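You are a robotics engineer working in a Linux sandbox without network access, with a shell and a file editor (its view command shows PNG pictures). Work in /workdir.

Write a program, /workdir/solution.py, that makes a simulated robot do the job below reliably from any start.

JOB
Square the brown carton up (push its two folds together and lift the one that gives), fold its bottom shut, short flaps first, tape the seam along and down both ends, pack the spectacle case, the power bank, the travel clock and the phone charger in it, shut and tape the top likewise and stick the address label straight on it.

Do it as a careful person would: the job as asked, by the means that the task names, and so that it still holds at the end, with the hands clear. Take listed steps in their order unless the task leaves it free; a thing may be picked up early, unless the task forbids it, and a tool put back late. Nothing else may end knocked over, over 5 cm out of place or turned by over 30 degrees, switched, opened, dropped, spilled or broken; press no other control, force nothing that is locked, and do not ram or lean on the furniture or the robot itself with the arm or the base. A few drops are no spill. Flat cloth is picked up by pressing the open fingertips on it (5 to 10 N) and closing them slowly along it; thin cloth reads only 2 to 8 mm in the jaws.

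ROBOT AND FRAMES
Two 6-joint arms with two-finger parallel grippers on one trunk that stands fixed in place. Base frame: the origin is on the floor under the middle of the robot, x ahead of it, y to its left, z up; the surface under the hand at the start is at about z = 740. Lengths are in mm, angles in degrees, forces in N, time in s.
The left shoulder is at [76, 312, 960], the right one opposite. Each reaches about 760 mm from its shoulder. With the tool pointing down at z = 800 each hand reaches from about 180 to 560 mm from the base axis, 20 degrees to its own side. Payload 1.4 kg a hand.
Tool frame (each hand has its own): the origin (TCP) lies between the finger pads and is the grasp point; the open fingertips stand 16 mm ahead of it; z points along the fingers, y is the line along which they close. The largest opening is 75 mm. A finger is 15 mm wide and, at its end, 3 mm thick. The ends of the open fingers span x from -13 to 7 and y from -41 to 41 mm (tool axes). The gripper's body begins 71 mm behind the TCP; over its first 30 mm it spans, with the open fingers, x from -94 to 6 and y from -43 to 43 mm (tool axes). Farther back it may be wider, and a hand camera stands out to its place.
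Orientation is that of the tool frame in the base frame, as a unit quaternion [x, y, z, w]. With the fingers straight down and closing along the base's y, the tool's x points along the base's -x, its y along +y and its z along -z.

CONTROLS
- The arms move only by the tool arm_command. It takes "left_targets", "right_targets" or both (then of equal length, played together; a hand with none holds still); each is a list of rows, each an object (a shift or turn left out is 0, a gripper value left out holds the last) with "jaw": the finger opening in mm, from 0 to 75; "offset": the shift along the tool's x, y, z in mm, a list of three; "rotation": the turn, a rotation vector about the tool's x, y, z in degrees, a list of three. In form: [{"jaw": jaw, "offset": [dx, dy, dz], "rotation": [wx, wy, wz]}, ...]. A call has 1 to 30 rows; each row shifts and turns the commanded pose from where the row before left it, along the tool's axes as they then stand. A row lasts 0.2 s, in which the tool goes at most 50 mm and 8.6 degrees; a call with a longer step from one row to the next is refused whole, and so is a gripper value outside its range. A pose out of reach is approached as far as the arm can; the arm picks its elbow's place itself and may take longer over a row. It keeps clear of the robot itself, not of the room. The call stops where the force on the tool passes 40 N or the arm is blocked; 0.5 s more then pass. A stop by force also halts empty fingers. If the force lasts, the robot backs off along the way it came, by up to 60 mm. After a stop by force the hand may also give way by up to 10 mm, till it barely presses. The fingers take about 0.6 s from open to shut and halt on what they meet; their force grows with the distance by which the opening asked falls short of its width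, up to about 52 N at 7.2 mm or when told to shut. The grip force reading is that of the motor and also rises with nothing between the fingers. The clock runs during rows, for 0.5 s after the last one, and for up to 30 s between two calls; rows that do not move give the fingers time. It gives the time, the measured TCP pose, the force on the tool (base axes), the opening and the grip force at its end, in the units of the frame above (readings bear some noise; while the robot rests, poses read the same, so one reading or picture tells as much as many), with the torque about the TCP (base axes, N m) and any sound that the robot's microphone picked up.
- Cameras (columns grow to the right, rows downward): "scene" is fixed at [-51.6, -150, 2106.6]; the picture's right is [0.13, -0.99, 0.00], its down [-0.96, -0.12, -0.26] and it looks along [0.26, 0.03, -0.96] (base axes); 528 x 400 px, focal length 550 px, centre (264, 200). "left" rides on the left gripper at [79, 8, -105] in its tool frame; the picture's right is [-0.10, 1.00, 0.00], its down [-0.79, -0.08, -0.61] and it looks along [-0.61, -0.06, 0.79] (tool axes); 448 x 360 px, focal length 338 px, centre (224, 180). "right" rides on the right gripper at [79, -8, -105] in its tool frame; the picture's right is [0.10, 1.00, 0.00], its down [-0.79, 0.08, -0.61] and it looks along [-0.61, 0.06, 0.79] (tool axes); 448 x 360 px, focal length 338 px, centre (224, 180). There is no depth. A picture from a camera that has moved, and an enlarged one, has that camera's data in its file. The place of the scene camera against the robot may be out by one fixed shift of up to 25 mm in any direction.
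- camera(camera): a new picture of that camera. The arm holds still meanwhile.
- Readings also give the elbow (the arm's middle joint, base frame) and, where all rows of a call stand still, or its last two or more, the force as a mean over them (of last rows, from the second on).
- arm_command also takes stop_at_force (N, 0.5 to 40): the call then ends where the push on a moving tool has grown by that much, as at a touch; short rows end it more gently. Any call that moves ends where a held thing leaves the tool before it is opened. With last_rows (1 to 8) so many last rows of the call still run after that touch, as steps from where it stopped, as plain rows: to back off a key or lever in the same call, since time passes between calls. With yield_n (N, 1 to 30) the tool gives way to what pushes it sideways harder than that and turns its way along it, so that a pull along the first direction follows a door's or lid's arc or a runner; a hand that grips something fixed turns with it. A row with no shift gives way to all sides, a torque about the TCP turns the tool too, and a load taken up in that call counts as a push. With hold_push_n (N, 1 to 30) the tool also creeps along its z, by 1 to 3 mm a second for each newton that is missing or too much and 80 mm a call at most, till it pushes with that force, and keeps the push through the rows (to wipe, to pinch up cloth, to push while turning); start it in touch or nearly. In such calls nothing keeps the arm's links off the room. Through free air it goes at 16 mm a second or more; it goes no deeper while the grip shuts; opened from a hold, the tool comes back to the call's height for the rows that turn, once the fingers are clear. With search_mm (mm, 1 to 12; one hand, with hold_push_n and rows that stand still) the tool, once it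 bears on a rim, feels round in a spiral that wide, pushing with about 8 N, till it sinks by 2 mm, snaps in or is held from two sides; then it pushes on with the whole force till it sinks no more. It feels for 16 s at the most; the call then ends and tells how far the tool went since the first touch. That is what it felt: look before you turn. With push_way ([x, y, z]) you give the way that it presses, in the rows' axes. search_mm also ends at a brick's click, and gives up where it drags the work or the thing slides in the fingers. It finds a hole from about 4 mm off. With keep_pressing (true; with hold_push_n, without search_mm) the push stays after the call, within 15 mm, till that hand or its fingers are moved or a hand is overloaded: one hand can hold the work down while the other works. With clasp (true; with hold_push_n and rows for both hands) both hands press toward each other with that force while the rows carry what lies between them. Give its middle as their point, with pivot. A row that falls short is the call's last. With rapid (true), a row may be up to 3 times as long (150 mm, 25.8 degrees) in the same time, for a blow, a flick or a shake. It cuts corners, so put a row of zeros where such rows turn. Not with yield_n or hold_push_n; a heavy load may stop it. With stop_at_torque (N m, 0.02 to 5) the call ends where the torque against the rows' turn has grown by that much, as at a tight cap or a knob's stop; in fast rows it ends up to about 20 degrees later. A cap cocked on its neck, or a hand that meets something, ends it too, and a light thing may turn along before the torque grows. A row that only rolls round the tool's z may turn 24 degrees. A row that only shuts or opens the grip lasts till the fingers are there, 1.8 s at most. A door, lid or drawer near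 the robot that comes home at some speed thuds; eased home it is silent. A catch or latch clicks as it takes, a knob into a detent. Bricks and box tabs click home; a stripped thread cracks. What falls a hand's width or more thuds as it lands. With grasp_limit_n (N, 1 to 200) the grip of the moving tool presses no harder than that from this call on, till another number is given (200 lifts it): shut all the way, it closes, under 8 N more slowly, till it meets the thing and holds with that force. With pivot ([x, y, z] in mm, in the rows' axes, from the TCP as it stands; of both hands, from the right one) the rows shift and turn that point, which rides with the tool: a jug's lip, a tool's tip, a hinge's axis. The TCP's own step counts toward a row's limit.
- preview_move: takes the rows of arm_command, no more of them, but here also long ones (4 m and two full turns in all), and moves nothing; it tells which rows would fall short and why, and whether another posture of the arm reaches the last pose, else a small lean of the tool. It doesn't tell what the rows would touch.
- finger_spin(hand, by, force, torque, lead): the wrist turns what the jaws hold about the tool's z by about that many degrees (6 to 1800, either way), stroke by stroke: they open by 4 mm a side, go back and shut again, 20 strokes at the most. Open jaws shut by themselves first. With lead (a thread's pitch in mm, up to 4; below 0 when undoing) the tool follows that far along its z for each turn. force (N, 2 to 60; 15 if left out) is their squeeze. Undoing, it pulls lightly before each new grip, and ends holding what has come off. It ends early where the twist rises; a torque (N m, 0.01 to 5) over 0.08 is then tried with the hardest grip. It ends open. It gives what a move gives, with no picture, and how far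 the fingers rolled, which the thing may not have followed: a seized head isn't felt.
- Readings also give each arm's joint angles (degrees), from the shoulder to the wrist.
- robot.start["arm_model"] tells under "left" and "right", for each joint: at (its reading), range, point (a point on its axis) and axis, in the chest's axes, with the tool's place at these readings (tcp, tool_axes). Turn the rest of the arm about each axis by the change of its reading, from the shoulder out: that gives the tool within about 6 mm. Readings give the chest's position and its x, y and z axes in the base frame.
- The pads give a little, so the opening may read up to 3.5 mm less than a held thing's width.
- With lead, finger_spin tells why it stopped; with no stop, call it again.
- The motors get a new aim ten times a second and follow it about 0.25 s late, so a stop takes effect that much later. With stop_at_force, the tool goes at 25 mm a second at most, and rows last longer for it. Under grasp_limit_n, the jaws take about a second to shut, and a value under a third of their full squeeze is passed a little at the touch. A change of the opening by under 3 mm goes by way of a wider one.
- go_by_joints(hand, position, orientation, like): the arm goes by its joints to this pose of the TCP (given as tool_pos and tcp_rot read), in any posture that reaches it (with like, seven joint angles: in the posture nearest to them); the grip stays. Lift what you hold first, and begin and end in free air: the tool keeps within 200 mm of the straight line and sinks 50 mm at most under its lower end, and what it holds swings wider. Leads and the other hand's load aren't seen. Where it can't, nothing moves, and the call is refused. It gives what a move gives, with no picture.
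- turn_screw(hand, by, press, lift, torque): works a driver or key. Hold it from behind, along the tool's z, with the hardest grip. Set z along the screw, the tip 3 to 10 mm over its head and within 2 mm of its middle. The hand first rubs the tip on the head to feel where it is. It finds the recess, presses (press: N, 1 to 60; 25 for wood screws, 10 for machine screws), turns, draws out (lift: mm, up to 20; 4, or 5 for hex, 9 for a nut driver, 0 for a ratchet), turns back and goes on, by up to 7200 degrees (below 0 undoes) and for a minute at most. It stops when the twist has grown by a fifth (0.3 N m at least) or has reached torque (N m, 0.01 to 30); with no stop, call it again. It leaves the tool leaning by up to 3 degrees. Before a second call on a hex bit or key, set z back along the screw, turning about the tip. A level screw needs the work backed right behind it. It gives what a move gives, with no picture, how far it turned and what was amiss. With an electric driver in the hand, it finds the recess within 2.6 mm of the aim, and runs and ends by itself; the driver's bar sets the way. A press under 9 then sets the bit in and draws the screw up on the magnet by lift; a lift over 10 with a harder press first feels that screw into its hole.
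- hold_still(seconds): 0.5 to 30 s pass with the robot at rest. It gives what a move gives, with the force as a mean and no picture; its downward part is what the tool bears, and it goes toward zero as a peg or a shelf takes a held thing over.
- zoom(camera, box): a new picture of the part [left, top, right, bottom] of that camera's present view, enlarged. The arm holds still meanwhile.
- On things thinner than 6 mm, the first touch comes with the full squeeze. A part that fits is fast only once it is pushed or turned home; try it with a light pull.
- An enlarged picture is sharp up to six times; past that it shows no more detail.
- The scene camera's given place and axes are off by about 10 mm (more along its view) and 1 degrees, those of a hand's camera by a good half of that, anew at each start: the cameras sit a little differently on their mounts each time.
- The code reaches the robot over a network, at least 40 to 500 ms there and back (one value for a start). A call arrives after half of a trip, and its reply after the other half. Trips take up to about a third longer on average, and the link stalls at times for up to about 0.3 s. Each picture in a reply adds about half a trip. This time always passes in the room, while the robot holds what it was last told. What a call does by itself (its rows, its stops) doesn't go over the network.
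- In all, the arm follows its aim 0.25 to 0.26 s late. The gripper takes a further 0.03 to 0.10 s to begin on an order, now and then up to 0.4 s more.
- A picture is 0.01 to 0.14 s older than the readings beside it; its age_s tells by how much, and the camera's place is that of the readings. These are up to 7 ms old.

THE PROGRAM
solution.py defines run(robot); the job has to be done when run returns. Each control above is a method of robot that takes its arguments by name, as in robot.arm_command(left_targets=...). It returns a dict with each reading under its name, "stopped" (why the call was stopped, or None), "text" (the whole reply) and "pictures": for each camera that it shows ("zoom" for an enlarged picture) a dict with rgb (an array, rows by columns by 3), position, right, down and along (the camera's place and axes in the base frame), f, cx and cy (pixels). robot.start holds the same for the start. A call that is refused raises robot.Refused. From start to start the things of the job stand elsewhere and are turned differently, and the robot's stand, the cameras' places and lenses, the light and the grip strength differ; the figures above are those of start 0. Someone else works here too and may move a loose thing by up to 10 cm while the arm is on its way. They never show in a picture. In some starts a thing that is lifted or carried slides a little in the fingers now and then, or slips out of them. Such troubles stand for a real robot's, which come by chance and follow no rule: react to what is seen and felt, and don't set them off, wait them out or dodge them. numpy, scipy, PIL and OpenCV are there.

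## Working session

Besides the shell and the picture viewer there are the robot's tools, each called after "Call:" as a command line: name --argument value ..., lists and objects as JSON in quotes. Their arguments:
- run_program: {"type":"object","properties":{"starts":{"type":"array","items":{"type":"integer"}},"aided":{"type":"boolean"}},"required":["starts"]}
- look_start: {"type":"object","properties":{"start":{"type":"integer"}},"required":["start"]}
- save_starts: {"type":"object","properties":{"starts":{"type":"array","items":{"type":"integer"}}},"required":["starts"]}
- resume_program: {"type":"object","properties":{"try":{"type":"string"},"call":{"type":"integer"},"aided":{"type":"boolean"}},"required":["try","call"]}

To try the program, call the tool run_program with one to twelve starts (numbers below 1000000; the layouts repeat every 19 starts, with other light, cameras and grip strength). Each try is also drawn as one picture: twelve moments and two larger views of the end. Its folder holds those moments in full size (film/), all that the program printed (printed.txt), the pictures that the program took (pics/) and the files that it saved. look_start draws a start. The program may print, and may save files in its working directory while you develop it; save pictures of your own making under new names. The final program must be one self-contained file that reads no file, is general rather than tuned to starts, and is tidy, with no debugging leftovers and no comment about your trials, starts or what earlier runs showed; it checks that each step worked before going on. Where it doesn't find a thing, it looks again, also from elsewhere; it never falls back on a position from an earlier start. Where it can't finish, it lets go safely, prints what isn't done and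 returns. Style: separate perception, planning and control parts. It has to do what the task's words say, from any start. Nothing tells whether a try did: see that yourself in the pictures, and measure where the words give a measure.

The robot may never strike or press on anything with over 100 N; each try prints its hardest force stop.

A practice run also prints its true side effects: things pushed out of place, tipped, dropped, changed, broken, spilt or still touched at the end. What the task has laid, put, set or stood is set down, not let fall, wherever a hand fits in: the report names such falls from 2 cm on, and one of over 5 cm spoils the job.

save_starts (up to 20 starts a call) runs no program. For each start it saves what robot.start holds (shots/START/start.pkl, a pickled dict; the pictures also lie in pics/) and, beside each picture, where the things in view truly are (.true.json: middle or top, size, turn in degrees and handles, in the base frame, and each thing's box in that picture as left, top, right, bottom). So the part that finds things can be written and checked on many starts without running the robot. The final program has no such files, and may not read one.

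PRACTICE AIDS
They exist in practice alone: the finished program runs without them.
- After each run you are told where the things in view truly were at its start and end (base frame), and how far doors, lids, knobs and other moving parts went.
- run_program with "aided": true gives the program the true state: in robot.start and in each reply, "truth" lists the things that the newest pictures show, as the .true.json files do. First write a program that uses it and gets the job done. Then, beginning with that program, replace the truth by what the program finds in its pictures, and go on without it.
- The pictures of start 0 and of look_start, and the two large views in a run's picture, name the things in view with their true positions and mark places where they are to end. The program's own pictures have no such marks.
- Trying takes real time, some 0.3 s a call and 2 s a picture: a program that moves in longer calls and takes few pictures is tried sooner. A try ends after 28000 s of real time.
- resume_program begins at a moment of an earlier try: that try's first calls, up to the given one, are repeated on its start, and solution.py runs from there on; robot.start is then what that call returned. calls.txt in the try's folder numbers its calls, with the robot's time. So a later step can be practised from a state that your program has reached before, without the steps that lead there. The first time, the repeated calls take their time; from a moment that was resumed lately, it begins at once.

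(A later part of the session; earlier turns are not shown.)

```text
truly, at the start (base frame, mm): brown carton middle [270.0, -113.0, 742.0], turned -85.0 degrees; spectacle case middle [346.0, 208.0, 757.0], turned -148.0 degrees; brown carton inside top [226.0, -117.0, 818.0], turned -85.0 degrees; power bank middle [306.0, 68.0, 751.0], turned -61.0 degrees; travel clock middle [428.0, 79.0, 753.0], turned 6.0 degrees; phone charger middle [523.0, 230.0, 754.0], turned -112.0 degrees; address label middle [530.0, 94.0, 815.0], turned -96.0 degrees; brown carton left wall middle [267.0, -78.0, 748.0], turned to 2.0 degrees (shut 90.0, open 0.0); brown carton left top flap middle [352.0, -70.0, 748.0], turned to 0.0 degrees (shut 90.0, open 0.0); brown carton front top flap middle [359.0, -105.0, 742.0], turned to 0.0 degrees (shut 90.0, open 0.0); brown carton left bottom flap middle [183.0, -85.0, 748.0], turned to 0.0 degrees (shut 90.0, open 0.0); brown carton front bottom flap middle [182.0, -120.0, 742.0], turned to 0.0 degrees (shut 90.0, open 0.0); brown carton back wall middle [283.0, -262.0, 751.0], turned to 178.0 degrees (shut 90.0, open 0.0); brown carton back top flap middle [372.0, -254.0, 751.0], turned to 0.0 degrees (shut 90.0, open 0.0); brown carton right wall middle [286.0, -297.0, 744.0], turned to 2.0 degrees (shut 90.0, open 0.0); brown carton right top flap middle [371.0, -290.0, 744.0], turned to -0.0 degrees (shut 90.0, open 0.0)
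truly, at the end (base frame, mm): brown carton middle [481.0, -119.0, 792.0], turned -90.0 degrees; address label middle [372.0, -110.0, 845.0], turned -179.0 degrees; brown carton right top flap middle [405.0, -195.0, 839.0], turned to 90.0 degrees (shut 90.0, open 0.0); brown carton right wall middle [405.0, -233.0, 792.0], turned to 89.1 degrees (shut 90.0, open 0.0); brown carton back top flap middle [366.0, -122.0, 843.0], turned to 90.3 degrees (shut 90.0, open 0.0); red tape gun middle [404.0, -540.0, 769.0], turned 14.0 degrees; brown carton back wall middle [328.0, -123.0, 792.0], turned to 90.9 degrees (shut 90.0, open 0.0); brown carton front top flap middle [443.0, -119.0, 843.0], turned to 90.3 degrees (shut 90.0, open 0.0); carton leaflet middle [569.0, -210.0, 883.0], turned -90.0 degrees; brown carton left top flap middle [404.0, -47.0, 836.0], turned to 94.2 degrees (shut 90.0, open 0.0)
truly, parts that move: brown carton left wall turns from 90 (shut) to 0 (open) degrees: 2 at the start, 2 to 135 on the way, 89.1 at the end; brown carton left top flap turns from 90 (shut) to 0 (open) degrees: 0 at the start, 0 to 156.2 on the way, 94.2 at the end; brown carton front top flap turns from 90 (shut) to 0 (open) degrees: 0 at the start, -1.9 to 90.5 on the way, 90.3 at the end; brown carton left bottom flap turns from 90 (shut) to 0 (open) degrees: 0 at the start, 0 to 156.2 on the way, 89.7 at the end; brown carton front bottom flap turns from 90 (shut) to 0 (open) degrees: 0 at the start, 0 to 90.6 on the way, 90 at the end; brown carton back wall turns from 90 (shut) to 0 (open) degrees: 178 at the start, 45 to 178 on the way, 90.9 at the end; brown carton back top flap turns from 90 (shut) to 0 (open) degrees: 0 at the start, -1 to 90.4 on the way, 90.3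 at the end; brown carton right wall turns from 90 (shut) to 0 (open) degrees: 2 at the start, 2 to 135 on the way, 89.1 at the end
1@51 2@80 3@133 4@150 5@179 6@196 7@228 8@246 <297 the tape did not run on> 9@374 10@387 11@401 12@446 13@493 14@546 15@593 16@623 17@642 18@705 19@721 20@741 21@767 22@772 23@774 real 2688 cpu 185

start 39: the program ran to its end; ended at 2149 s after 871 calls; force stops 0; side effects: none; picture: runs/107_start39/film.png
truly, at the start (base frame, mm): spectacle case middle [398.0, 141.0, 757.0], turned -165.0 degrees; brown carton inside top [395.0, -245.0, 818.0], turned -90.0 degrees; power bank middle [323.0, 7.0, 751.0], turned 71.0 degrees; travel clock middle [463.0, -38.0, 753.0], turned -99.0 degrees; phone charger middle [500.0, 135.0, 754.0], turned 37.0 degrees; address label middle [610.0, 20.0, 815.0], turned -90.0 degrees; brown carton left bottom flap middle [355.0, -210.0, 748.0], turned to 0.0 degrees (shut 90.0, open 0.0); brown carton front bottom flap middle [351.0, -245.0, 742.0], turned to 0.0 degrees (shut 90.0, open 0.0); brown carton back bottom flap middle [351.0, -395.0, 751.0], turned to 0.0 degrees (shut 90.0, open 0.0); brown carton left wall middle [440.0, -210.0, 748.0], turned to 2.0 degrees (shut 90.0, open 0.0); brown carton back wall middle [440.0, -395.0, 751.0], turned to 178.0 degrees (shut 90.0, open 0.0); brown carton left top flap middle [525.0, -210.0, 748.0], turned to 0.0 degrees (shut 90.0, open 0.0); brown carton front top flap middle [529.0, -245.0, 742.0], turned to 0.0 degrees (shut 90.0, open 0.0); brown carton back top flap middle [529.0, -395.0, 751.0], turned to 0.0 degrees (shut 90.0, open 0.0); carton leaflet middle [669.0, -310.0, 883.0], turned -90.0 degrees
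truly, at the end (base frame, mm): brown carton middle [488.0, -121.0, 792.0], turned -89.0 degrees; address label middle [382.0, -108.0, 845.0], turned -179.0 degrees; brown carton right top flap middle [412.0, -197.0, 837.0], turned to 93.0 degrees (shut 90.0, open 0.0); brown carton right wall middle [413.0, -235.0, 792.0], turned to 89.2 degrees (shut 90.0, open 0.0); brown carton back top flap middle [372.0, -125.0, 843.0], turned to 90.3 degrees (shut 90.0, open 0.0); brown carton back wall middle [334.0, -126.0, 792.0], turned to 90.8 degrees (shut 90.0, open 0.0); brown carton front top flap middle [450.0, -122.0, 843.0], turned to 90.3 degrees (shut 90.0, open 0.0); brown carton left top flap middle [410.0, -50.0, 839.0], turned to 90.1 degrees (shut 90.0, open 0.0); red tape gun middle [482.0, -646.0, 769.0], turned 5.0 degrees; carton leaflet middle [669.0, -310.0, 883.0], turned -90.0 degrees
truly, parts that move: brown carton left bottom flap turns from 90 (shut) to 0 (open) degrees: 0 at the start, 0 to 153.2 on the way, 89.7 at the end; brown carton front bottom flap turns from 90 (shut) to 0 (open) degrees: 0 at the start, -0.4 to 90.6 on the way, 90 at the end; brown carton back bottom flap turns from 90 (shut) to 0 (open) degrees: 0 at the start, 0 to 90.5 on the way, 90 at the end; brown carton left wall turns from 90 (shut) to 0 (open) degrees: 2 at the start, 2 to 135 on the way, 89.2 at the end; brown carton back wall turns from 90 (shut) to 0 (open) degrees: 178 at the start, 45 to 178 on the way, 90.8 at the end; brown carton left top flap turns from 90 (shut) to 0 (open) degrees: 0 at the start, 0 to 138.6 on the way, 90.1 at the end; brown carton front top flap turns from 90 (shut) to 0 (open) degrees: 0 at the start, -3.9 to 90.5 on the way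, 90.3 at the end; brown carton back top flap turns from 90 (shut) to 0 (open) degrees: 0 at the start, -1.4 to 90.5 on the way, 90.3 at the end
1@51 2@80 3@118 4@135 5@173 6@187 7@219 8@240 <290 the tape did not run on> 9@374 10@387 11@400 12@461 13@514 14@561 <613 the phone charger could not be gripped> 15@693 16@725 17@746 18@802 19@818 20@837 21@864 22@869 23@871 real 3010 cpu 217

start 42: the program ran to its end; ended at 1819 s after 694 calls; force stops 0; side effects: none; picture: runs/107_start42/film.png
truly, at the start (base frame, mm): spectacle case middle [428.0, 152.0, 757.0], turned -109.0 degrees; brown carton inside top [326.0, -250.0, 818.0], turned -101.0 degrees; power bank middle [299.0, -6.0, 751.0], turned 149.0 degrees; travel clock middle [418.0, -35.0, 753.0], turned 119.0 degrees; phone charger middle [609.0, 191.0, 754.0], turned -96.0 degrees; address label middle [589.0, 67.0, 815.0], turned -86.0 degrees; brown carton left bottom flap middle [293.0, -208.0, 748.0], turned to 0.0 degrees (shut 90.0, open 0.0); brown carton left wall middle [376.0, -225.0, 748.0], turned to 2.0 degrees (shut 90.0, open 0.0); brown carton front bottom flap middle [282.0, -242.0, 742.0], turned to 0.0 degrees (shut 90.0, open 0.0); brown carton left top flap middle [460.0, -241.0, 748.0], turned to 0.0 degrees (shut 90.0, open 0.0); brown carton front top flap middle [457.0, -276.0, 742.0], turned to 0.0 degrees (shut 90.0, open 0.0); brown carton back bottom flap middle [253.0, -389.0, 751.0], turned to 0.0 degrees (shut 90.0, open 0.0); brown carton back wall middle [340.0, -406.0, 751.0], turned to 178.0 degrees (shut 90.0, open 0.0); carton leaflet middle [598.0, -236.0, 883.0], turned -87.0 degrees; brown carton back top flap middle [427.0,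 -423.0, 751.0], turned to 0.0 degrees (shut 90.0, open 0.0); label feeder middle [615.0, 69.0, 777.0], turned -86.0 degrees
truly, at the end (base frame, mm): brown carton middle [499.0, -123.0, 792.0], turned -88.0 degrees; address label middle [389.0, -114.0, 845.0], turned -178.0 degrees; brown carton right top flap middle [424.0, -198.0, 839.0], turned to 89.9 degrees (shut 90.0, open 0.0); brown carton right wall middle [425.0, -236.0, 792.0], turned to 90.2 degrees (shut 90.0, open 0.0); brown carton back top flap middle [384.0, -125.0, 843.0], turned to 90.2 degrees (shut 90.0, open 0.0); brown carton back wall middle [345.0, -126.0, 792.0], turned to 89.8 degrees (shut 90.0, open 0.0); brown carton front top flap middle [461.0, -124.0, 843.0], turned to 90.1 degrees (shut 90.0, open 0.0); red tape gun middle [462.0, -578.0, 769.0], turned -8.0 degrees; carton leaflet middle [602.0, -236.0, 883.0], turned -88.0 degrees; brown carton left top flap middle [420.0, -51.0, 839.0], turned to 89.9 degrees (shut 90.0, open 0.0)
truly, parts that move: brown carton left bottom flap turns from 90 (shut) to 0 (open) degrees: 0 at the start, 0 to 156.6 on the way, 89.7 at the end; brown carton left wall turns from 90 (shut) to 0 (open) degrees: 2 at the start, 2 to 135 on the way, 90.2 at the end; brown carton front bottom flap turns from 90 (shut) to 0 (open) degrees: 0 at the start, 0 to 90.6 on the way, 90 at the end; brown carton left top flap turns from 90 (shut) to 0 (open) degrees: 0 at the start, 0 to 138.6 on the way, 89.9 at the end; brown carton front top flap turns from 90 (shut) to 0 (open) degrees: 0 at the start, -0.8 to 90.3 on the way, 90.1 at the end; brown carton back bottom flap turns from 90 (shut) to 0 (open) degrees: 0 at the start, 0 to 90.6 on the way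, 90 at the end; brown carton back wall turns from 90 (shut) to 0 (open) degrees: 178 at the start, 45 to 178 on the way, 89.8 at the end; brown carton back top flap turns from 90 (shut) to 0 (open) degrees: 0 at the start, -0.6 to 90.3 on the way, 90.2 at the end
1@51 2@80 3@113 4@132 5@161 6@174 7@205 8@223 9@296 10@308 11@321 12@369 13@417 14@470 15@520 16@552 17@571 18@626 19@641 20@660 21@687 22@692 23@694 real 2627 cpu 184

start 43: the program ran to its end; ended at 1428 s after 655 calls; force stops 0; side effects: none; picture: runs/107_start43/film.png
truly, at the start (base frame, mm): brown carton middle [418.0, -236.0, 742.0], turned -105.0 degrees; spectacle case middle [461.0, 238.0, 757.0], turned -118.0 degrees; brown carton inside top [375.0, -224.0, 818.0], turned -105.0 degrees; power bank middle [452.0, 32.0, 751.0], turned -114.0 degrees; travel clock middle [332.0, 158.0, 753.0], turned 22.0 degrees; phone charger middle [466.0, 133.0, 754.0], turned -9.0 degrees; address label middle [606.0, 150.0, 815.0], turned -81.0 degrees; brown carton left bottom flap middle [345.0, -180.0, 748.0], turned to 0.0 degrees (shut 90.0, open 0.0); brown carton front bottom flap middle [332.0, -212.0, 742.0], turned to 0.0 degrees (shut 90.0, open 0.0); brown carton left wall middle [427.0, -202.0, 748.0], turned to 2.0 degrees (shut 90.0, open 0.0); brown carton left top flap middle [509.0, -225.0, 748.0], turned to 0.0 degrees (shut 90.0, open 0.0); brown carton back bottom flap middle [292.0, -357.0, 751.0], turned to 0.0 degrees (shut 90.0, open 0.0); brown carton front top flap middle [503.0, -260.0, 742.0], turned to 0.0 degrees (shut 90.0, open 0.0); brown carton back wall middle [378.0, -381.0, 751.0], turned to 178.0 degrees (shut 90.0, open 0.0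); brown carton right bottom flap middle [286.0, -392.0, 744.0], turned to -0.0 degrees (shut 90.0, open 0.0); brown carton right wall middle [368.0, -415.0, 744.0], turned to 2.0 degrees (shut 90.0, open 0.0)
truly, at the end (base frame, mm): brown carton middle [501.0, -122.0, 792.0], turned -89.0 degrees; address label middle [393.0, -111.0, 845.0], turned -179.0 degrees; brown carton right top flap middle [426.0, -198.0, 839.0], turned to 90.0 degrees (shut 90.0, open 0.0); brown carton right wall middle [427.0, -236.0, 792.0], turned to 90.0 degrees (shut 90.0, open 0.0); brown carton back top flap middle [386.0, -125.0, 843.0], turned to 90.3 degrees (shut 90.0, open 0.0); brown carton back wall middle [348.0, -126.0, 792.0], turned to 90.0 degrees (shut 90.0, open 0.0); brown carton front top flap middle [463.0, -123.0, 843.0], turned to 90.2 degrees (shut 90.0, open 0.0); brown carton left top flap middle [422.0, -50.0, 839.0], turned to 90.0 degrees (shut 90.0, open 0.0); carton leaflet middle [657.0, -279.0, 883.0], turned -90.0 degrees; red tape gun middle [545.0, -598.0, 769.0], turned 1.0 degrees
truly, parts that move: brown carton left bottom flap turns from 90 (shut) to 0 (open) degrees: 0 at the start, 0 to 155.6 on the way, 89.7 at the end; brown carton front bottom flap turns from 90 (shut) to 0 (open) degrees: 0 at the start, 0 to 90.6 on the way, 90 at the end; brown carton left wall turns from 90 (shut) to 0 (open) degrees: 2 at the start, 2 to 135 on the way, 90 at the end; brown carton left top flap turns from 90 (shut) to 0 (open) degrees: 0 at the start, 0 to 138.6 on the way, 90 at the end; brown carton back bottom flap turns from 90 (shut) to 0 (open) degrees: 0 at the start, 0 to 90.5 on the way, 90 at the end; brown carton front top flap turns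 from 90 (shut) to 0 (open) degrees: 0 at the start, -1.6 to 90.3 on the way, 90.2 at the end; brown carton back wall turns from 90 (shut) to 0 (open) degrees: 178 at the start, 45 to 178 on the way, 90 at the end; brown carton right bottom flap turns from 90 (shut) to 0 (open) degrees: -0 at the start, -0 to 155.7 on the way, 89.7 at the end
1@49 2@79 3@95 4@114 5@148 6@162 7@193 8@211 9@284 10@296 11@308 12@348 13@393 14@435 15@483 16@513 17@532 18@588 19@604 20@625 21@648 22@653 23@655 real 2143 cpu 146

start 44: the program ran to its end; ended at 1805 s after 810 calls; force stops 0; side effects: none; picture: runs/107_start44/film.png
truly, at the start (base frame, mm): brown carton middle [440.0, -145.0, 742.0], turned -90.0 degrees; spectacle case middle [343.0, 205.0, 757.0], turned -122.0 degrees; brown carton inside top [395.0, -145.0, 818.0], turned -90.0 degrees; power bank middle [301.0, 35.0, 751.0], turned -4.0 degrees; travel clock middle [444.0, 99.0, 753.0], turned -10.0 degrees; phone charger middle [460.0, 14.0, 754.0], turned -93.0 degrees; address label middle [610.0, 120.0, 815.0], turned -90.0 degrees; brown carton left bottom flap middle [355.0, -110.0, 748.0], turned to 0.0 degrees (shut 90.0, open 0.0); brown carton front bottom flap middle [351.0, -145.0, 742.0], turned to 0.0 degrees (shut 90.0, open 0.0); brown carton left wall middle [440.0, -110.0, 748.0], turned to 2.0 degrees (shut 90.0, open 0.0); brown carton back bottom flap middle [351.0, -295.0, 751.0], turned to 0.0 degrees (shut 90.0, open 0.0); brown carton right bottom flap middle [355.0, -330.0, 744.0], turned to -0.0 degrees (shut 90.0, open 0.0); brown carton back wall middle [440.0, -295.0, 751.0], turned to 178.0 degrees (shut 90.0, open 0.0); brown carton left top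 flap middle [525.0, -110.0, 748.0], turned to 0.0 degrees (shut 90.0, open 0.0); brown carton front top flap middle [529.0, -145.0, 742.0], turned to 0.0 degrees (shut 90.0, open 0.0); brown carton right wall middle [440.0, -330.0, 744.0], turned to 2.0 degrees (shut 90.0, open 0.0)
truly, at the end (base frame, mm): brown carton middle [494.0, -125.0, 792.0], turned -89.0 degrees; address label middle [388.0, -118.0, 845.0], turned -178.0 degrees; brown carton right top flap middle [418.0, -200.0, 839.0], turned to 90.0 degrees (shut 90.0, open 0.0); brown carton right wall middle [419.0, -238.0, 792.0], turned to 90.1 degrees (shut 90.0, open 0.0); brown carton back top flap middle [378.0, -127.0, 843.0], turned to 90.3 degrees (shut 90.0, open 0.0); brown carton back wall middle [340.0, -127.0, 792.0], turned to 89.9 degrees (shut 90.0, open 0.0); brown carton front top flap middle [455.0, -126.0, 843.0], turned to 90.2 degrees (shut 90.0, open 0.0); red tape gun middle [492.0, -549.0, 769.0], turned 5.0 degrees; brown carton left top flap middle [415.0, -53.0, 839.0], turned to 90.0 degrees (shut 90.0, open 0.0)
truly, parts that move: brown carton left bottom flap turns from 90 (shut) to 0 (open) degrees: 0 at the start, 0 to 154.2 on the way, 89.7 at the end; brown carton front bottom flap turns from 90 (shut) to 0 (open) degrees: 0 at the start, 0 to 90.6 on the way, 90 at the end; brown carton left wall turns from 90 (shut) to 0 (open) degrees: 2 at the start, 2 to 135 on the way, 90.1 at the end; brown carton back bottom flap turns from 90 (shut) to 0 (open) degrees: 0 at the start, 0 to 90.5 on the way, 90 at the end; brown carton right bottom flap turns from 90 (shut) to 0 (open) degrees: -0 at the start, -0 to 153.4 on the way, 89.7 at the end; brown carton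 back wall turns from 90 (shut) to 0 (open) degrees: 178 at the start, 45 to 178 on the way, 89.9 at the end; brown carton left top flap turns from 90 (shut) to 0 (open) degrees: 0 at the start, 0 to 138.6 on the way, 90 at the end; brown carton front top flap turns from 90 (shut) to 0 (open) degrees: 0 at the start, -2.7 to 90.3 on the way, 90.2 at the end
1@48 2@77 3@141 4@159 5@189 6@202 7@234 8@257 <307 the roller left its way> 9@383 10@396 11@409 12@455 13@503 14@550 15@580 16@599 17@624 <661 the tape did not run on> 18@742 19@757 20@776 21@803 22@808 23@810 real 2777 cpu 204

start 45: the program ran to its end; ended at 1538 s after 688 calls; force stops 0; side effects: none; picture: runs/107_start45/film.png
truly, at the start (base frame, mm): brown carton middle [340.0, -195.0, 742.0], turned -90.0 degrees; spectacle case middle [423.0, 201.0, 757.0], turned 80.0 degrees; brown carton inside top [295.0, -195.0, 818.0], turned -90.0 degrees; power bank middle [218.0, 106.0, 751.0], turned 9.0 degrees; travel clock middle [421.0, -15.0, 753.0], turned -11.0 degrees; phone charger middle [285.0, 221.0, 754.0], turned 159.0 degrees; address label middle [510.0, 70.0, 815.0], turned -90.0 degrees; brown carton left wall middle [340.0, -160.0, 748.0], turned to 2.0 degrees (shut 90.0, open 0.0); brown carton left top flap middle [425.0, -160.0, 748.0], turned to 0.0 degrees (shut 90.0, open 0.0); brown carton front top flap middle [429.0, -195.0, 742.0], turned to 0.0 degrees (shut 90.0, open 0.0); brown carton left bottom flap middle [255.0, -160.0, 748.0], turned to 0.0 degrees (shut 90.0, open 0.0); brown carton front bottom flap middle [251.0, -195.0, 742.0], turned to 0.0 degrees (shut 90.0, open 0.0); carton leaflet middle [568.0, -260.0, 883.0], turned -90.0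 degrees; brown carton back wall middle [340.0, -345.0, 751.0], turned to 178.0 degrees (shut 90.0, open 0.0); brown carton back top flap middle [429.0, -345.0, 751.0], turned to 0.0 degrees (shut 90.0, open 0.0); label feeder middle [536.0, 70.0, 777.0], turned -90.0 degrees
truly, at the end (base frame, mm): brown carton middle [477.0, -120.0, 792.0], turned -87.0 degrees; address label middle [372.0, -112.0, 845.0], turned -177.0 degrees; brown carton right top flap middle [404.0, -196.0, 837.0], turned to 92.8 degrees (shut 90.0, open 0.0); brown carton right wall middle [405.0, -235.0, 792.0], turned to 90.2 degrees (shut 90.0, open 0.0); brown carton back top flap middle [362.0, -124.0, 843.0], turned to 90.4 degrees (shut 90.0, open 0.0); brown carton back wall middle [324.0, -126.0, 792.0], turned to 89.8 degrees (shut 90.0, open 0.0); red tape gun middle [383.0, -596.0, 769.0], turned 8.0 degrees; brown carton front top flap middle [439.0, -122.0, 843.0], turned to 90.3 degrees (shut 90.0, open 0.0); carton leaflet middle [568.0, -260.0, 883.0], turned -90.0 degrees; brown carton left top flap middle [397.0, -49.0, 839.0], turned to 90.3 degrees (shut 90.0, open 0.0); brown carton left wall middle [396.0, -11.0, 792.0], turned to 90.2 degrees (shut 90.0, open 0.0)
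truly, parts that move: brown carton left wall turns from 90 (shut) to 0 (open) degrees: 2 at the start, 2 to 135.1 on the way, 90.2 at the end; brown carton left top flap turns from 90 (shut) to 0 (open) degrees: 0 at the start, 0 to 138.5 on the way, 90.3 at the end; brown carton front top flap turns from 90 (shut) to 0 (open) degrees: 0 at the start, -1.5 to 90.5 on the way, 90.3 at the end; brown carton left bottom flap turns from 90 (shut) to 0 (open) degrees: 0 at the start, 0 to 155.4 on the way, 89.7 at the end; brown carton front bottom flap turns from 90 (shut) to 0 (open) degrees: 0 at the start, -0.2 to 90.6 on the way, 90 at the end; brown carton back wall turns from 90 (shut) to 0 (open) degrees: 178 at the start, 45 to 178 on the way, 89.8 at the end; brown carton back top flap turns from 90 (shut) to 0 (open) degrees: 0 at the start, -1.6 to 90.5 on the way, 90.4 at the end; brown carton back bottom flap turns from 90 (shut) to 0 (open) degrees: 0 at the start, 0 to 90.5 on the way, 90 at the end
1@49 2@78 3@96 4@116 5@145 6@158 7@190 8@209 9@277 10@290 11@303 <333 stopped in row 3 (right hand): the held thing left the tool;> 12@373 13@420 14@471 15@518 16@549 17@569 18@621 19@636 20@655 21@681 22@686 23@688 real 2370 cpu 206

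start 47: the program ran to its end; ended at 1760 s after 772 calls; force stops 1, the hardest at 40 N; side effects: lost label is still touched; picture: runs/107_start47/film.png
truly, at the start (base frame, mm): brown carton middle [340.0, -145.0, 742.0], turned -90.0 degrees; spectacle case middle [219.0, 194.0, 757.0], turned 149.0 degrees; brown carton inside top [295.0, -145.0, 818.0], turned -90.0 degrees; power bank middle [363.0, 45.0, 751.0], turned 102.0 degrees; travel clock middle [380.0, 220.0, 753.0], turned 115.0 degrees; phone charger middle [497.0, 243.0, 754.0], turned 21.0 degrees; address label middle [510.0, 120.0, 815.0], turned -90.0 degrees; brown carton left wall middle [340.0, -110.0, 748.0], turned to 2.0 degrees (shut 90.0, open 0.0); brown carton left bottom flap middle [255.0, -110.0, 748.0], turned to 0.0 degrees (shut 90.0, open 0.0); brown carton front bottom flap middle [251.0, -145.0, 742.0], turned to 0.0 degrees (shut 90.0, open 0.0); brown carton left top flap middle [425.0, -110.0, 748.0], turned to 0.0 degrees (shut 90.0, open 0.0); brown carton front top flap middle [429.0, -145.0, 742.0], turned to 0.0 degrees (shut 90.0, open 0.0); brown carton back wall middle [340.0, -295.0, 751.0], turned to 178.0 degrees (shut 90.0, open 0.0); carton leaflet middle [569.0, -210.0, 883.0], turned -90.0 degrees; brown carton back bottom flap middle [251.0, -295.0, 751.0], turned to 0.0 degrees (shut 90.0, open 0.0); brown carton back top flap middle [429.0, -295.0, 751.0], turned to 0.0 degrees (shut 90.0, open 0.0)
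truly, at the end (base frame, mm): address label middle [130.0, 187.0, 1066.0], turned 9.0 degrees; brown carton right top flap middle [402.0, -199.0, 837.0], turned to 93.0 degrees (shut 90.0, open 0.0); brown carton right wall middle [402.0, -238.0, 792.0], turned to 88.8 degrees (shut 90.0, open 0.0); red tape gun middle [379.0, -613.0, 769.0], turned 23.0 degrees; brown carton left wall middle [402.0, -14.0, 792.0], turned to 88.8 degrees (shut 90.0, open 0.0); brown carton back top flap middle [364.0, -127.0, 843.0], turned to 90.3 degrees (shut 90.0, open 0.0); brown carton back wall middle [326.0, -127.0, 792.0], turned to 91.2 degrees (shut 90.0, open 0.0); carton leaflet middle [569.0, -210.0, 883.0], turned -90.0 degrees; label feeder middle [536.0, 120.0, 777.0], turned -90.0 degrees
truly, parts that move: brown carton left wall turns from 90 (shut) to 0 (open) degrees: 2 at the start, 2 to 135 on the way, 88.8 at the end; brown carton left bottom flap turns from 90 (shut) to 0 (open) degrees: 0 at the start, 0 to 156.1 on the way, 89.7 at the end; brown carton front bottom flap turns from 90 (shut) to 0 (open) degrees: 0 at the start, 0 to 90.6 on the way, 90 at the end; brown carton left top flap turns from 90 (shut) to 0 (open) degrees: 0 at the start, 0 to 138.6 on the way, 90.2 at the end; brown carton front top flap turns from 90 (shut) to 0 (open) degrees: 0 at the start, -0.9 to 90.4 on the way, 90.3 at the end; brown carton back wall turns from 90 (shut) to 0 (open) degrees: 178 at the start, 45 to 178 on the way, 91.2 at the end; brown carton back bottom flap turns from 90 (shut) to 0 (open) degrees: 0 at the start, 0 to 90.5 on the way, 90 at the end; brown carton back top flap turns from 90 (shut) to 0 (open) degrees: 0 at the start, 0 to 90.5 on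 the way, 90.3 at the end
1@50 2@79 3@100 4@117 5@146 6@159 7@190 8@208 9@276 10@289 11@302 12@349 13@393 14@438 15@484 16@503 17@524 18@578 <650 stopped in row 10 (left hand): the force on the tool passed > <669 the left arm cannot take the pose that is needed [from: l0J6> <772 not found: address label> FAIL 18 taking the label 772 Setback('not found: address label')
real 2833 cpu 192

start 49: the program ran to its end; ended at 1791 s after 784 calls; force stops 0; side effects: none; picture: runs/107_start49/film.png
truly, at the start (base frame, mm): spectacle case middle [265.0, 74.0, 757.0], turned 6.0 degrees; brown carton inside top [287.0, -148.0, 818.0], turned -103.0 degrees; power bank middle [397.0, 42.0, 751.0], turned -171.0 degrees; travel clock middle [344.0, 295.0, 753.0], turned 117.0 degrees; phone charger middle [354.0, 175.0, 754.0], turned -98.0 degrees; address label middle [510.0, 137.0, 815.0], turned -122.0 degrees; brown carton left wall middle [338.0, -123.0, 748.0], turned to 2.0 degrees (shut 90.0, open 0.0); brown carton left bottom flap middle [256.0, -105.0, 748.0], turned to 0.0 degrees (shut 90.0, open 0.0); brown carton front bottom flap middle [244.0, -138.0, 742.0], turned to 0.0 degrees (shut 90.0, open 0.0); brown carton left top flap middle [421.0, -142.0, 748.0], turned to 0.0 degrees (shut 90.0, open 0.0); brown carton front top flap middle [417.0, -177.0, 742.0], turned to 0.0 degrees (shut 90.0, open 0.0); brown carton back wall middle [298.0, -304.0, 751.0], turned to 178.0 degrees (shut 90.0, open 0.0); brown carton back bottom flap middle [211.0, -284.0, 751.0], turned to 0.0 degrees (shut 90.0, open 0.0); brown carton back top flap middle [384.0, -323.0, 751.0], turned to 0.0 degrees (shut 90.0, open 0.0); carton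 leaflet middle [561.0, -260.0, 883.0], turned -88.0 degrees; label feeder middle [532.0, 123.0, 777.0], turned -122.0 degrees
truly, at the end (base frame, mm): brown carton middle [466.0, -119.0, 792.0], turned -89.0 degrees; address label middle [362.0, -107.0, 845.0], turned -180.0 degrees; brown carton right top flap middle [391.0, -193.0, 837.0], turned to 92.8 degrees (shut 90.0, open 0.0); brown carton right wall middle [391.0, -232.0, 792.0], turned to 90.2 degrees (shut 90.0, open 0.0); brown carton back top flap middle [351.0, -120.0, 843.0], turned to 90.3 degrees (shut 90.0, open 0.0); brown carton back wall middle [313.0, -121.0, 792.0], turned to 89.8 degrees (shut 90.0, open 0.0); brown carton front top flap middle [428.0, -120.0, 843.0], turned to 90.3 degrees (shut 90.0, open 0.0); carton leaflet middle [561.0, -260.0, 883.0], turned -88.0 degrees; red tape gun middle [402.0, -572.0, 769.0], turned -11.0 degrees; brown carton left top flap middle [388.0, -46.0, 839.0], turned to 90.0 degrees (shut 90.0, open 0.0); label feeder middle [532.0, 123.0, 777.0], turned -122.0 degrees; brown carton left wall middle [388.0, -8.0, 792.0], turned to 90.2 degrees (shut 90.0, open 0.0)
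truly, parts that move: brown carton left wall turns from 90 (shut) to 0 (open) degrees: 2 at the start, 2 to 135 on the way, 90.2 at the end; brown carton left bottom flap turns from 90 (shut) to 0 (open) degrees: 0 at the start, 0 to 155 on the way, 89.7 at the end; brown carton front bottom flap turns from 90 (shut) to 0 (open) degrees: 0 at the start, 0 to 90.6 on the way, 90 at the end; brown carton left top flap turns from 90 (shut) to 0 (open) degrees: 0 at the start, 0 to 138.5 on the way, 90 at the end; brown carton front top flap turns from 90 (shut) to 0 (open) degrees: 0 at the start, -2.1 to 90.5 on the way, 90.3 at the end; brown carton back wall turns from 90 (shut) to 0 (open) degrees: 178 at the start, 45 to 178 on the way, 89.8 at the end; brown carton back bottom flap turns from 90 (shut) to 0 (open) degrees: 0 at the start, 0 to 90.6 on the way, 90 at the end; brown carton back top flap turns from 90 (shut) to 0 (open) degrees: 0 at the start, -0.4 to 90.5 on the way, 90.3 at the end
1@51 2@80 3@121 4@137 5@167 6@192 7@211 8@229 <270 the tape did not run on> <316 the tape did not run on> 9@400 10@413 11@427 12@475 13@518 14@566 15@610 16@642 17@662 18@719 19@732 20@750 21@777 22@782 23@784 real 2658 cpu 176

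start 51: the program ran to its end; ended at 1308 s after 702 calls; force stops 0; side effects: lost clock on the floor; lost clock was dropped, not set down; picture: runs/107_start51/film.png
truly, at the start (base frame, mm): spectacle case middle [377.0, 145.0, 757.0], turned -88.0 degrees; brown carton inside top [420.0, -214.0, 818.0], turned -90.0 degrees; power bank middle [359.0, -1.0, 751.0], turned -166.0 degrees; travel clock middle [492.0, 5.0, 753.0], turned 170.0 degrees; phone charger middle [503.0, 162.0, 754.0], turned -113.0 degrees; address label middle [608.0, 130.0, 815.0], turned -71.0 degrees; brown carton left bottom flap middle [379.0, -179.0, 748.0], turned to 0.0 degrees (shut 90.0, open 0.0); brown carton front bottom flap middle [376.0, -215.0, 742.0], turned to 0.0 degrees (shut 90.0, open 0.0); brown carton back bottom flap middle [377.0, -364.0, 751.0], turned to 0.0 degrees (shut 90.0, open 0.0); brown carton left wall middle [464.0, -179.0, 748.0], turned to 2.0 degrees (shut 90.0, open 0.0); brown carton back wall middle [466.0, -364.0, 751.0], turned to 178.0 degrees (shut 90.0, open 0.0); brown carton left top flap middle [549.0, -178.0, 748.0], turned to 0.0 degrees (shut 90.0, open 0.0); brown carton front top flap middle [553.0, -213.0, 742.0], turned to 0.0 degrees (shut 90.0, open 0.0); brown carton back top flap middle [554.0, -363.0, 751.0], turned to 0.0 degrees (shut 90.0, open 0.0); carton leaflet middle [668.0, -260.0, 883.0], turned -90.0 degrees
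truly, at the end (base frame, mm): brown carton middle [487.0, -127.0, 792.0], turned -90.0 degrees; spectacle case middle [459.0, -122.0, 764.0], turned -180.0 degrees; brown carton inside top [410.0, -127.0, 748.0], turned -90.0 degrees; power bank middle [392.0, -176.0, 759.0], turned -179.0 degrees; phone charger middle [503.0, 162.0, 754.0], turned -113.0 degrees; address label middle [608.0, 130.0, 815.0], turned -71.0 degrees; brown carton right top flap middle [411.0, -239.0, 877.0], turned to -0.0 degrees (shut 90.0, open 0.0); brown carton back top flap middle [334.0, -128.0, 881.0], turned to 0.2 degrees (shut 90.0, open 0.0); brown carton left top flap middle [410.0, -15.0, 877.0], turned to -0.0 degrees (shut 90.0, open 0.0); brown carton right wall middle [411.0, -239.0, 792.0], turned to 89.8 degrees (shut 90.0, open 0.0); brown carton left wall middle [410.0, -15.0, 792.0], turned to 89.8 degrees (shut 90.0, open 0.0); brown carton back wall middle [333.0, -128.0, 792.0], turned to 90.2 degrees (shut 90.0, open 0.0); brown carton left bottom flap middle [410.0, -54.0, 746.0], turned to 90.0 degrees (shut 90.0, open 0.0); brown carton right bottom flap middle [411.0, -201.0, 746.0], turned to 90.0 degrees (shut 90.0, open 0.0); brown carton back bottom flap middle [372.0, -128.0, 742.0], turned to 90.2 degrees (shut 90.0, open 0.0); brown carton front top flap middle [487.0, -127.0, 881.0], turned to 0.3 degrees (shut 90.0, open 0.0)
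truly, parts that move: brown carton left bottom flap turns from 90 (shut) to 0 (open) degrees: 0 at the start, 0 to 155.3 on the way, 90 at the end; brown carton front bottom flap turns from 90 (shut) to 0 (open) degrees: 0 at the start, -0.1 to 90.6 on the way, 90.3 at the end; brown carton back bottom flap turns from 90 (shut) to 0 (open) degrees: 0 at the start, 0 to 90.6 on the way, 90.2 at the end; brown carton left wall turns from 90 (shut) to 0 (open) degrees: 2 at the start, 2 to 135 on the way, 89.8 at the end; brown carton back wall turns from 90 (shut) to 0 (open) degrees: 178 at the start, 45 to 178 on the way, 90.2 at the end; brown carton left top flap turns from 90 (shut) to 0 (open) degrees: 0 at the start, 0 to 0 on the way, -0 at the end; brown carton front top flap turns from 90 (shut) to 0 (open) degrees: 0 at the start, -0.2 to 1.1 on the way, 0.3 at the end; brown carton back top flap turns from 90 (shut) to 0 (open) degrees: 0 at the start, 0 to 1.3 on the way, 0.2 at the end
1@53 2@82 3@118 4@136 5@166 6@184 7@223 8@242 9@316 10@329 11@342 12@407 13@458 <486 stopped in row 9 (right hand): the held thing left the tool;> <596 not found: travel clock> <702 not found: travel clock> FAIL 13 packing the travel clock 702 Setback('not found: travel clock')
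real 1819 cpu 131
```

```bash
cd /workdir && ls runs | tail -15 && grep -n -A25 Traceback runs/107_start50/printed.txt | cut -c1-200 | head -60; ls runs/107_start50; wc -l src/*.py
```

```text
106_start18
106_start22
106_start31
107_start35
107_start36
107_start38
107_start39
107_start42
107_start43
107_start44
107_start45
107_start47
107_start49
107_start50
107_start51
calls.txt
film
film.png
k_0078_spot.pkl
k_0078_survey.pkl
k_0083_spot.pkl
k_0086_spot.pkl
k_0098_spot.pkl
k_0104_spot.pkl
k_0118_carton.pkl
k_0121_spot.pkl
k_0124_spot.pkl
k_0127_spot.pkl
k_0134_spot.pkl
k_0147_carton.pkl
k_0172_carton.pkl
k_0185_carton.pkl
k_0199_carton.pkl
k_0216_carton.pkl
k_0235_carton.pkl
k_0248_carton.pkl
k_0256_carton.pkl
k_0260_spot.pkl
k_0266_spot.pkl
k_0293_carton.pkl
k_0301_carton.pkl
k_0305_spot.pkl
k_0314_spot.pkl
k_0352_carton.pkl
k_0364_carton.pkl
k_0368_carton.pkl
k_0382_carton.pkl
k_0387_spot.pkl
k_0390_spot.pkl
k_0402_spot.pkl
k_0409_spot.pkl
k_0427_carton.pkl
k_0432_spot.pkl
k_0439_spot.pkl
k_0451_spot.pkl
k_0456_spot.pkl
k_0474_carton.pkl
k_0479_spot.pkl
k_0487_spot.pkl
k_0499_spot.pkl
k_0508_spot.pkl
k_0524_carton.pkl
k_0537_spot.pkl
k_0540_spot.pkl
k_0549_spot.pkl
k_0561_spot.pkl
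k_0565_spot.pkl
k_0578_carton.pkl
k_0591_carton.pkl
k_0609_carton.pkl
k_0629_carton.pkl
k_0638_carton.pkl
k_0642_spot.pkl
k_0651_spot.pkl
k_0689_carton.pkl
k_0694_spot.pkl
log.txt
pics
printed.txt
solution.py
state_1.pkl
state_10.pkl
state_11.pkl
state_12.pkl
state_13.pkl
state_14.pkl
state_15.pkl
state_16.pkl
state_17.pkl
state_18.pkl
state_2.pkl
state_3.pkl
state_4.pkl
state_5.pkl
state_6.pkl
state_7.pkl
state_8.pkl
state_9.pkl
   171 src/10_geometry.py
   226 src/20_robot.py
   167 src/30_things.py
   171 src/40_views.py
   269 src/45_finding.py
   190 src/50_planning.py
   383 src/55_movements.py
   201 src/60_control.py
   321 src/65_handling.py
   593 src/70_job.py
  2692 total
```

```bash
cd /workdir && cat src/60_control.py
```

```text
# ======================================================================================================
# CONTROL
# ======================================================================================================

ROW_TIME, ROW_SHIFT, ROW_TURN, ROWS_PER_CALL = 0.2, 48.0, 8.3, 30
FAST, BRISK, SLOW, CREEP = 190.0, 100.0, 40.0, 20.0     # mm a second
MAX_LEAD = 88.0     # the robot takes an arm for blocked if its command lies much farther from the tool


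class Hand(Arm):
    """An arm under control. Its joints are soft, so a force is exerted by commanding beyond the true pose."""

    def __init__(self, name, side):
        super().__init__(name, side)
        self.aim = None
        self.goal = np.zeros(6)         # the joint angles of the aim
        self.lag = np.zeros(6)          # the part of the command that overcomes friction
        self.trim = np.zeros(6)         # the part that takes out a remaining error
        self.jaw = OPEN
        self.in_step = False            # whether the robot's commanded pose is known exactly

    def start_afresh(self):
        self.effort = np.zeros(6)
        self.aim, self.goal, self.jaw = Aim(self.pose), self.joints, None
        self.lag, self.trim, self.in_step = np.zeros(6), np.zeros(6), False

    def command_for(self, aim):
        """Takes up the next aim and returns the joint angles to ask for."""
        goal = self.solve(aim.pose)
        self.lag = np.clip(self.lag + 2 * (goal - self.goal), -FRICTION, FRICTION)
        self.trim = self.trim * np.exp(-np.abs(goal - self.goal).max() / 15)
        self.aim, self.goal = aim, goal
        self.effort = self.effort_for(goal, aim.force, aim.at)
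        self.effort *= MAX_LEAD / max(apart(aim.pose, self.tool(goal + self.effort / STIFFNESS))[0], MAX_LEAD)
        self.effort[0] += 0.3 * self.lag[0]     # the first joint bears no weight, so its drag takes up its play
        command = self.commands_for(goal, self.effort)
        short = np.clip(goal - self.solve(self.pose_in(self.posture(command - self.effort / STIFFNESS))), -8, 8)
        short *= np.clip(self.margin(goal) / 8, 0, 1)
        return np.clip(command + short + self.lag + self.trim, JOINT_RANGE[0] + 1, JOINT_RANGE[1] - 1)

    def correct(self, joints=slice(None)):
        """Changes the trim so that the next command takes out what the joints fall short of their goal."""
        error = np.zeros(6)
        error[joints] = (self.goal - self.joints)[joints]
        wrong = np.abs(error) > 0.12
        lag = np.where(wrong, np.sign(error) * FRICTION, self.lag)
        self.trim = np.clip(self.trim + wrong * error - 0.25 * (lag - self.lag), -3, 3)
        self.lag = lag

    def error(self):
        """From where the working point is meant to be to where it is."""
        return place(self.pose, self.aim.at) - place(self.aim.pose, self.aim.at)

    def felt(self):
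        """The force that the working point exerts, from how far the joints lag their command."""
        bearing = self.effort_for(self.joints, (0, 0, 0), self.aim.at) / STIFFNESS
        lagging = (self.command - self.read - self.lag - bearing) / FRICTION
        model = self.levers(self.joints, self.aim.at) / (STIFFNESS * FRICTION)[:, None]
        return np.linalg.lstsq(model, lagging, rcond=None)[0]

    def here(self):
        """An aim at the pose that the tool has got to, with no force."""
        return Aim(self.pose, at=self.aim.at)


class Driver:
    """Turns aims into the robot's rows and keeps the hands up to date with its replies."""

    def __init__(self, robot):
        self.robot = robot
        self.hands = self.left, self.right = Hand('left', 1), Hand('right', -1)
        self.sounds = []
        self._take(robot.start)
        for hand in self.hands:
            hand.start_afresh()
            hand.command, hand.mount = hand.read, hand.mount_in(robot.start['pictures'][hand.name])

    def _take(self, reply):
        for hand in self.hands:
            hand.read = np.delete(np.array(reply[f'{hand.name}_joint angles'], float), 2)
            hand.width = reply[f'{hand.name}_width']
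        for line in reply['text'].splitlines():
            if line.startswith('heard:'):
                self.sounds += line[len('heard:'):].replace(',', ' ').split()

    def views(self, hands, swung=True):
        """After a swing, the cameras stand where the readings say only a second into the next call."""
        if swung:
            self.play({hand: [hand.aim] for hand in hands}, rest=3)
        return [View(self.robot.camera(camera=hand.name)['pictures'][hand.name], hand, self.hands[hand is self.left])
                for hand in hands]

    def wait(self, seconds):
        self._take(self.robot.hold_still(seconds=seconds))

    def get_in_step(self, hand):
        """Makes the robot's commanded pose known again, with the hand in free air."""
        pose = link_frames(hand.side, hand.command)[-1]
        try:
            reply = self.robot.go_by_joints(hand=hand.name, position=pose[:3, 3].tolist(),
                                            orientation=Rotation.from_matrix(pose[:3, :3]).as_quat().tolist(),
                                            like=np.insert(hand.command, 2, 0).tolist())
        except self.robot.Refused:
            return
        self._take(reply)
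        hand.in_step = not reply['stopped']

    def _rows(self, tracks):
        """For each row of the call, each hand's command and the row that leads to it."""
        commands = {hand: hand.command for hand in tracks}
        for aims in zip(*tracks.values()):
            ends = {hand: hand.command_for(aim) for hand, aim in zip(tracks, aims)}
            for count in range(1, 100):
                ways = {hand: np.linspace(commands[hand], ends[hand], count + 1) for hand in tracks}
                poses = {hand: link_frames(hand.side, ways[hand])[-1] for hand in tracks}
                steps = {hand: inv(poses[hand][:-1]) @ poses[hand][1:] for hand in tracks}
                if all(norm(step[:3, 3]) < ROW_SHIFT and norm(spin_of(step)) < ROW_TURN
                       for own in steps.values() for step in own):
                    break
            for number in range(count):
                rows = {}
                for hand, aim in zip(tracks, aims):
                    step = steps[hand][number]
                    row = {'offset': step[:3, 3].tolist(), 'rotation': spin_of(step).tolist()}
                    if aim.jaw is not None and aim.jaw != hand.jaw:
                        row['jaw'] = hand.jaw = float(aim.jaw)
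                    rows[hand] = ways[hand][number + 1], row
                yield rows
            commands = ends

    def play(self, tracks, rest=0):
        """Runs lists of aims, one aim a row, for one hand or both. A row that falls short ends the robot's call."""
        rows = list(self._rows({hand: aims + aims[-1:] * rest for hand, aims in tracks.items()}))
        missed = 0.0
        while rows:
            batch = rows[:ROWS_PER_CALL]
            reply = self.robot.arm_command(**{f'{hand.name}_targets': [row[hand][1] for row in batch]
                                              for hand in tracks})
            self._take(reply)
            short = re.search(r'(\w+) hand out of reach.*?\(row (\d+):.*?short by ([\d.]+) mm and ([\d.]+)', reply['text'])
            done = int(short[2]) if short else len(batch)
            missed += float(short[3]) + float(short[4]) + 1 if short else 0
            dbg(*leads(tracks, batch, reply))
            for hand in tracks:
                command, row = batch[done - 1][hand]
                if missed > 20 and short[1] == hand.name:
                    before = batch[done - 2][hand][0] if done > 1 else hand.command
                    command = command + (before - command) * min(float(short[3]) / (norm(row['offset']) + 0.1), 1)
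                hand.command = hand.read if reply['stopped'] else command
                hand.in_step &= not short
            if reply['stopped'] or missed > 20:
                for hand in self.hands:
                    hand.start_afresh()
                raise Setback(reply['stopped']) if reply['stopped'] else FellShort('an arm fell short of its way')
            rows = rows[done:]

    def move(self, paths, speed=SLOW, rest=0):
        """Goes straight from aim to aim. Each hand is given one aim or a list; both go in step."""
        paths = {hand: aims if isinstance(aims, list) else [aims] for hand, aims in paths.items()}
        tracks = {hand: [hand.aim] for hand in paths}
        for aims in zip(*paths.values()):
            legs = [(tracks[hand][-1], aim) for hand, aim in zip(paths, aims)]
            length = max(max(norm(place(a.pose, b.at) - place(b.pose, b.at)), 2.5 * apart(a.pose, b.pose)[1],
                             3 * norm(vec(*a.force) - b.force)) for a, b in legs)
            count = int(length / (speed * ROW_TIME)) + 1
            for hand, (a, b) in zip(paths, legs):
                tracks[hand] += [a.towards(b, (number + 1) / count) for number in range(count)]
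        self.play({hand: track[1:] for hand, track in tracks.items()}, rest)

    def swing(self, routes, jaw=None, speed=FAST, rest=0):
        """Goes by the joints through lists of postures."""
        tracks = {hand: [] for hand in routes}
        starts = {hand: hand.goal for hand in routes}
        for goals in zip(*routes.values()):
            length = 0.0
            for hand, goal in zip(routes, goals):
                poses = hand.tool(np.linspace(starts[hand], goal, 9))
                length = max(length, 8 * np.max([apart(a, b) for a, b in zip(poses, poses[1:])] * vec(1, 5.8)))
            count = int(length / (speed * ROW_TIME)) + 1
            for hand, goal in zip(routes, goals):
                tracks[hand] += [Aim(pose, jaw) for pose in hand.tool(np.linspace(starts[hand], goal, count + 1)[1:])]
                starts[hand] = goal
        self.play(tracks, rest)

    def settle(self, *hands, tolerance=1.2):
        """In free air, corrects the hands till their working points are where they are meant to be."""
        for _ in range(3):
            astray = [hand for hand in hands if norm(hand.error()) > tolerance]
            if not astray:
                return
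            for hand in astray:
                hand.correct()
            self.play({hand: [hand.aim] for hand in astray})

    def grip(self, hand, opening):
        """Opens or shuts the fingers and returns the opening that they reach."""
        hand.jaw, hand.aim = float(opening), replace(hand.aim, jaw=None)
        self._take(self.robot.arm_command(**{f'{hand.name}_targets': [{'jaw': hand.jaw}]}))
        return hand.width
```

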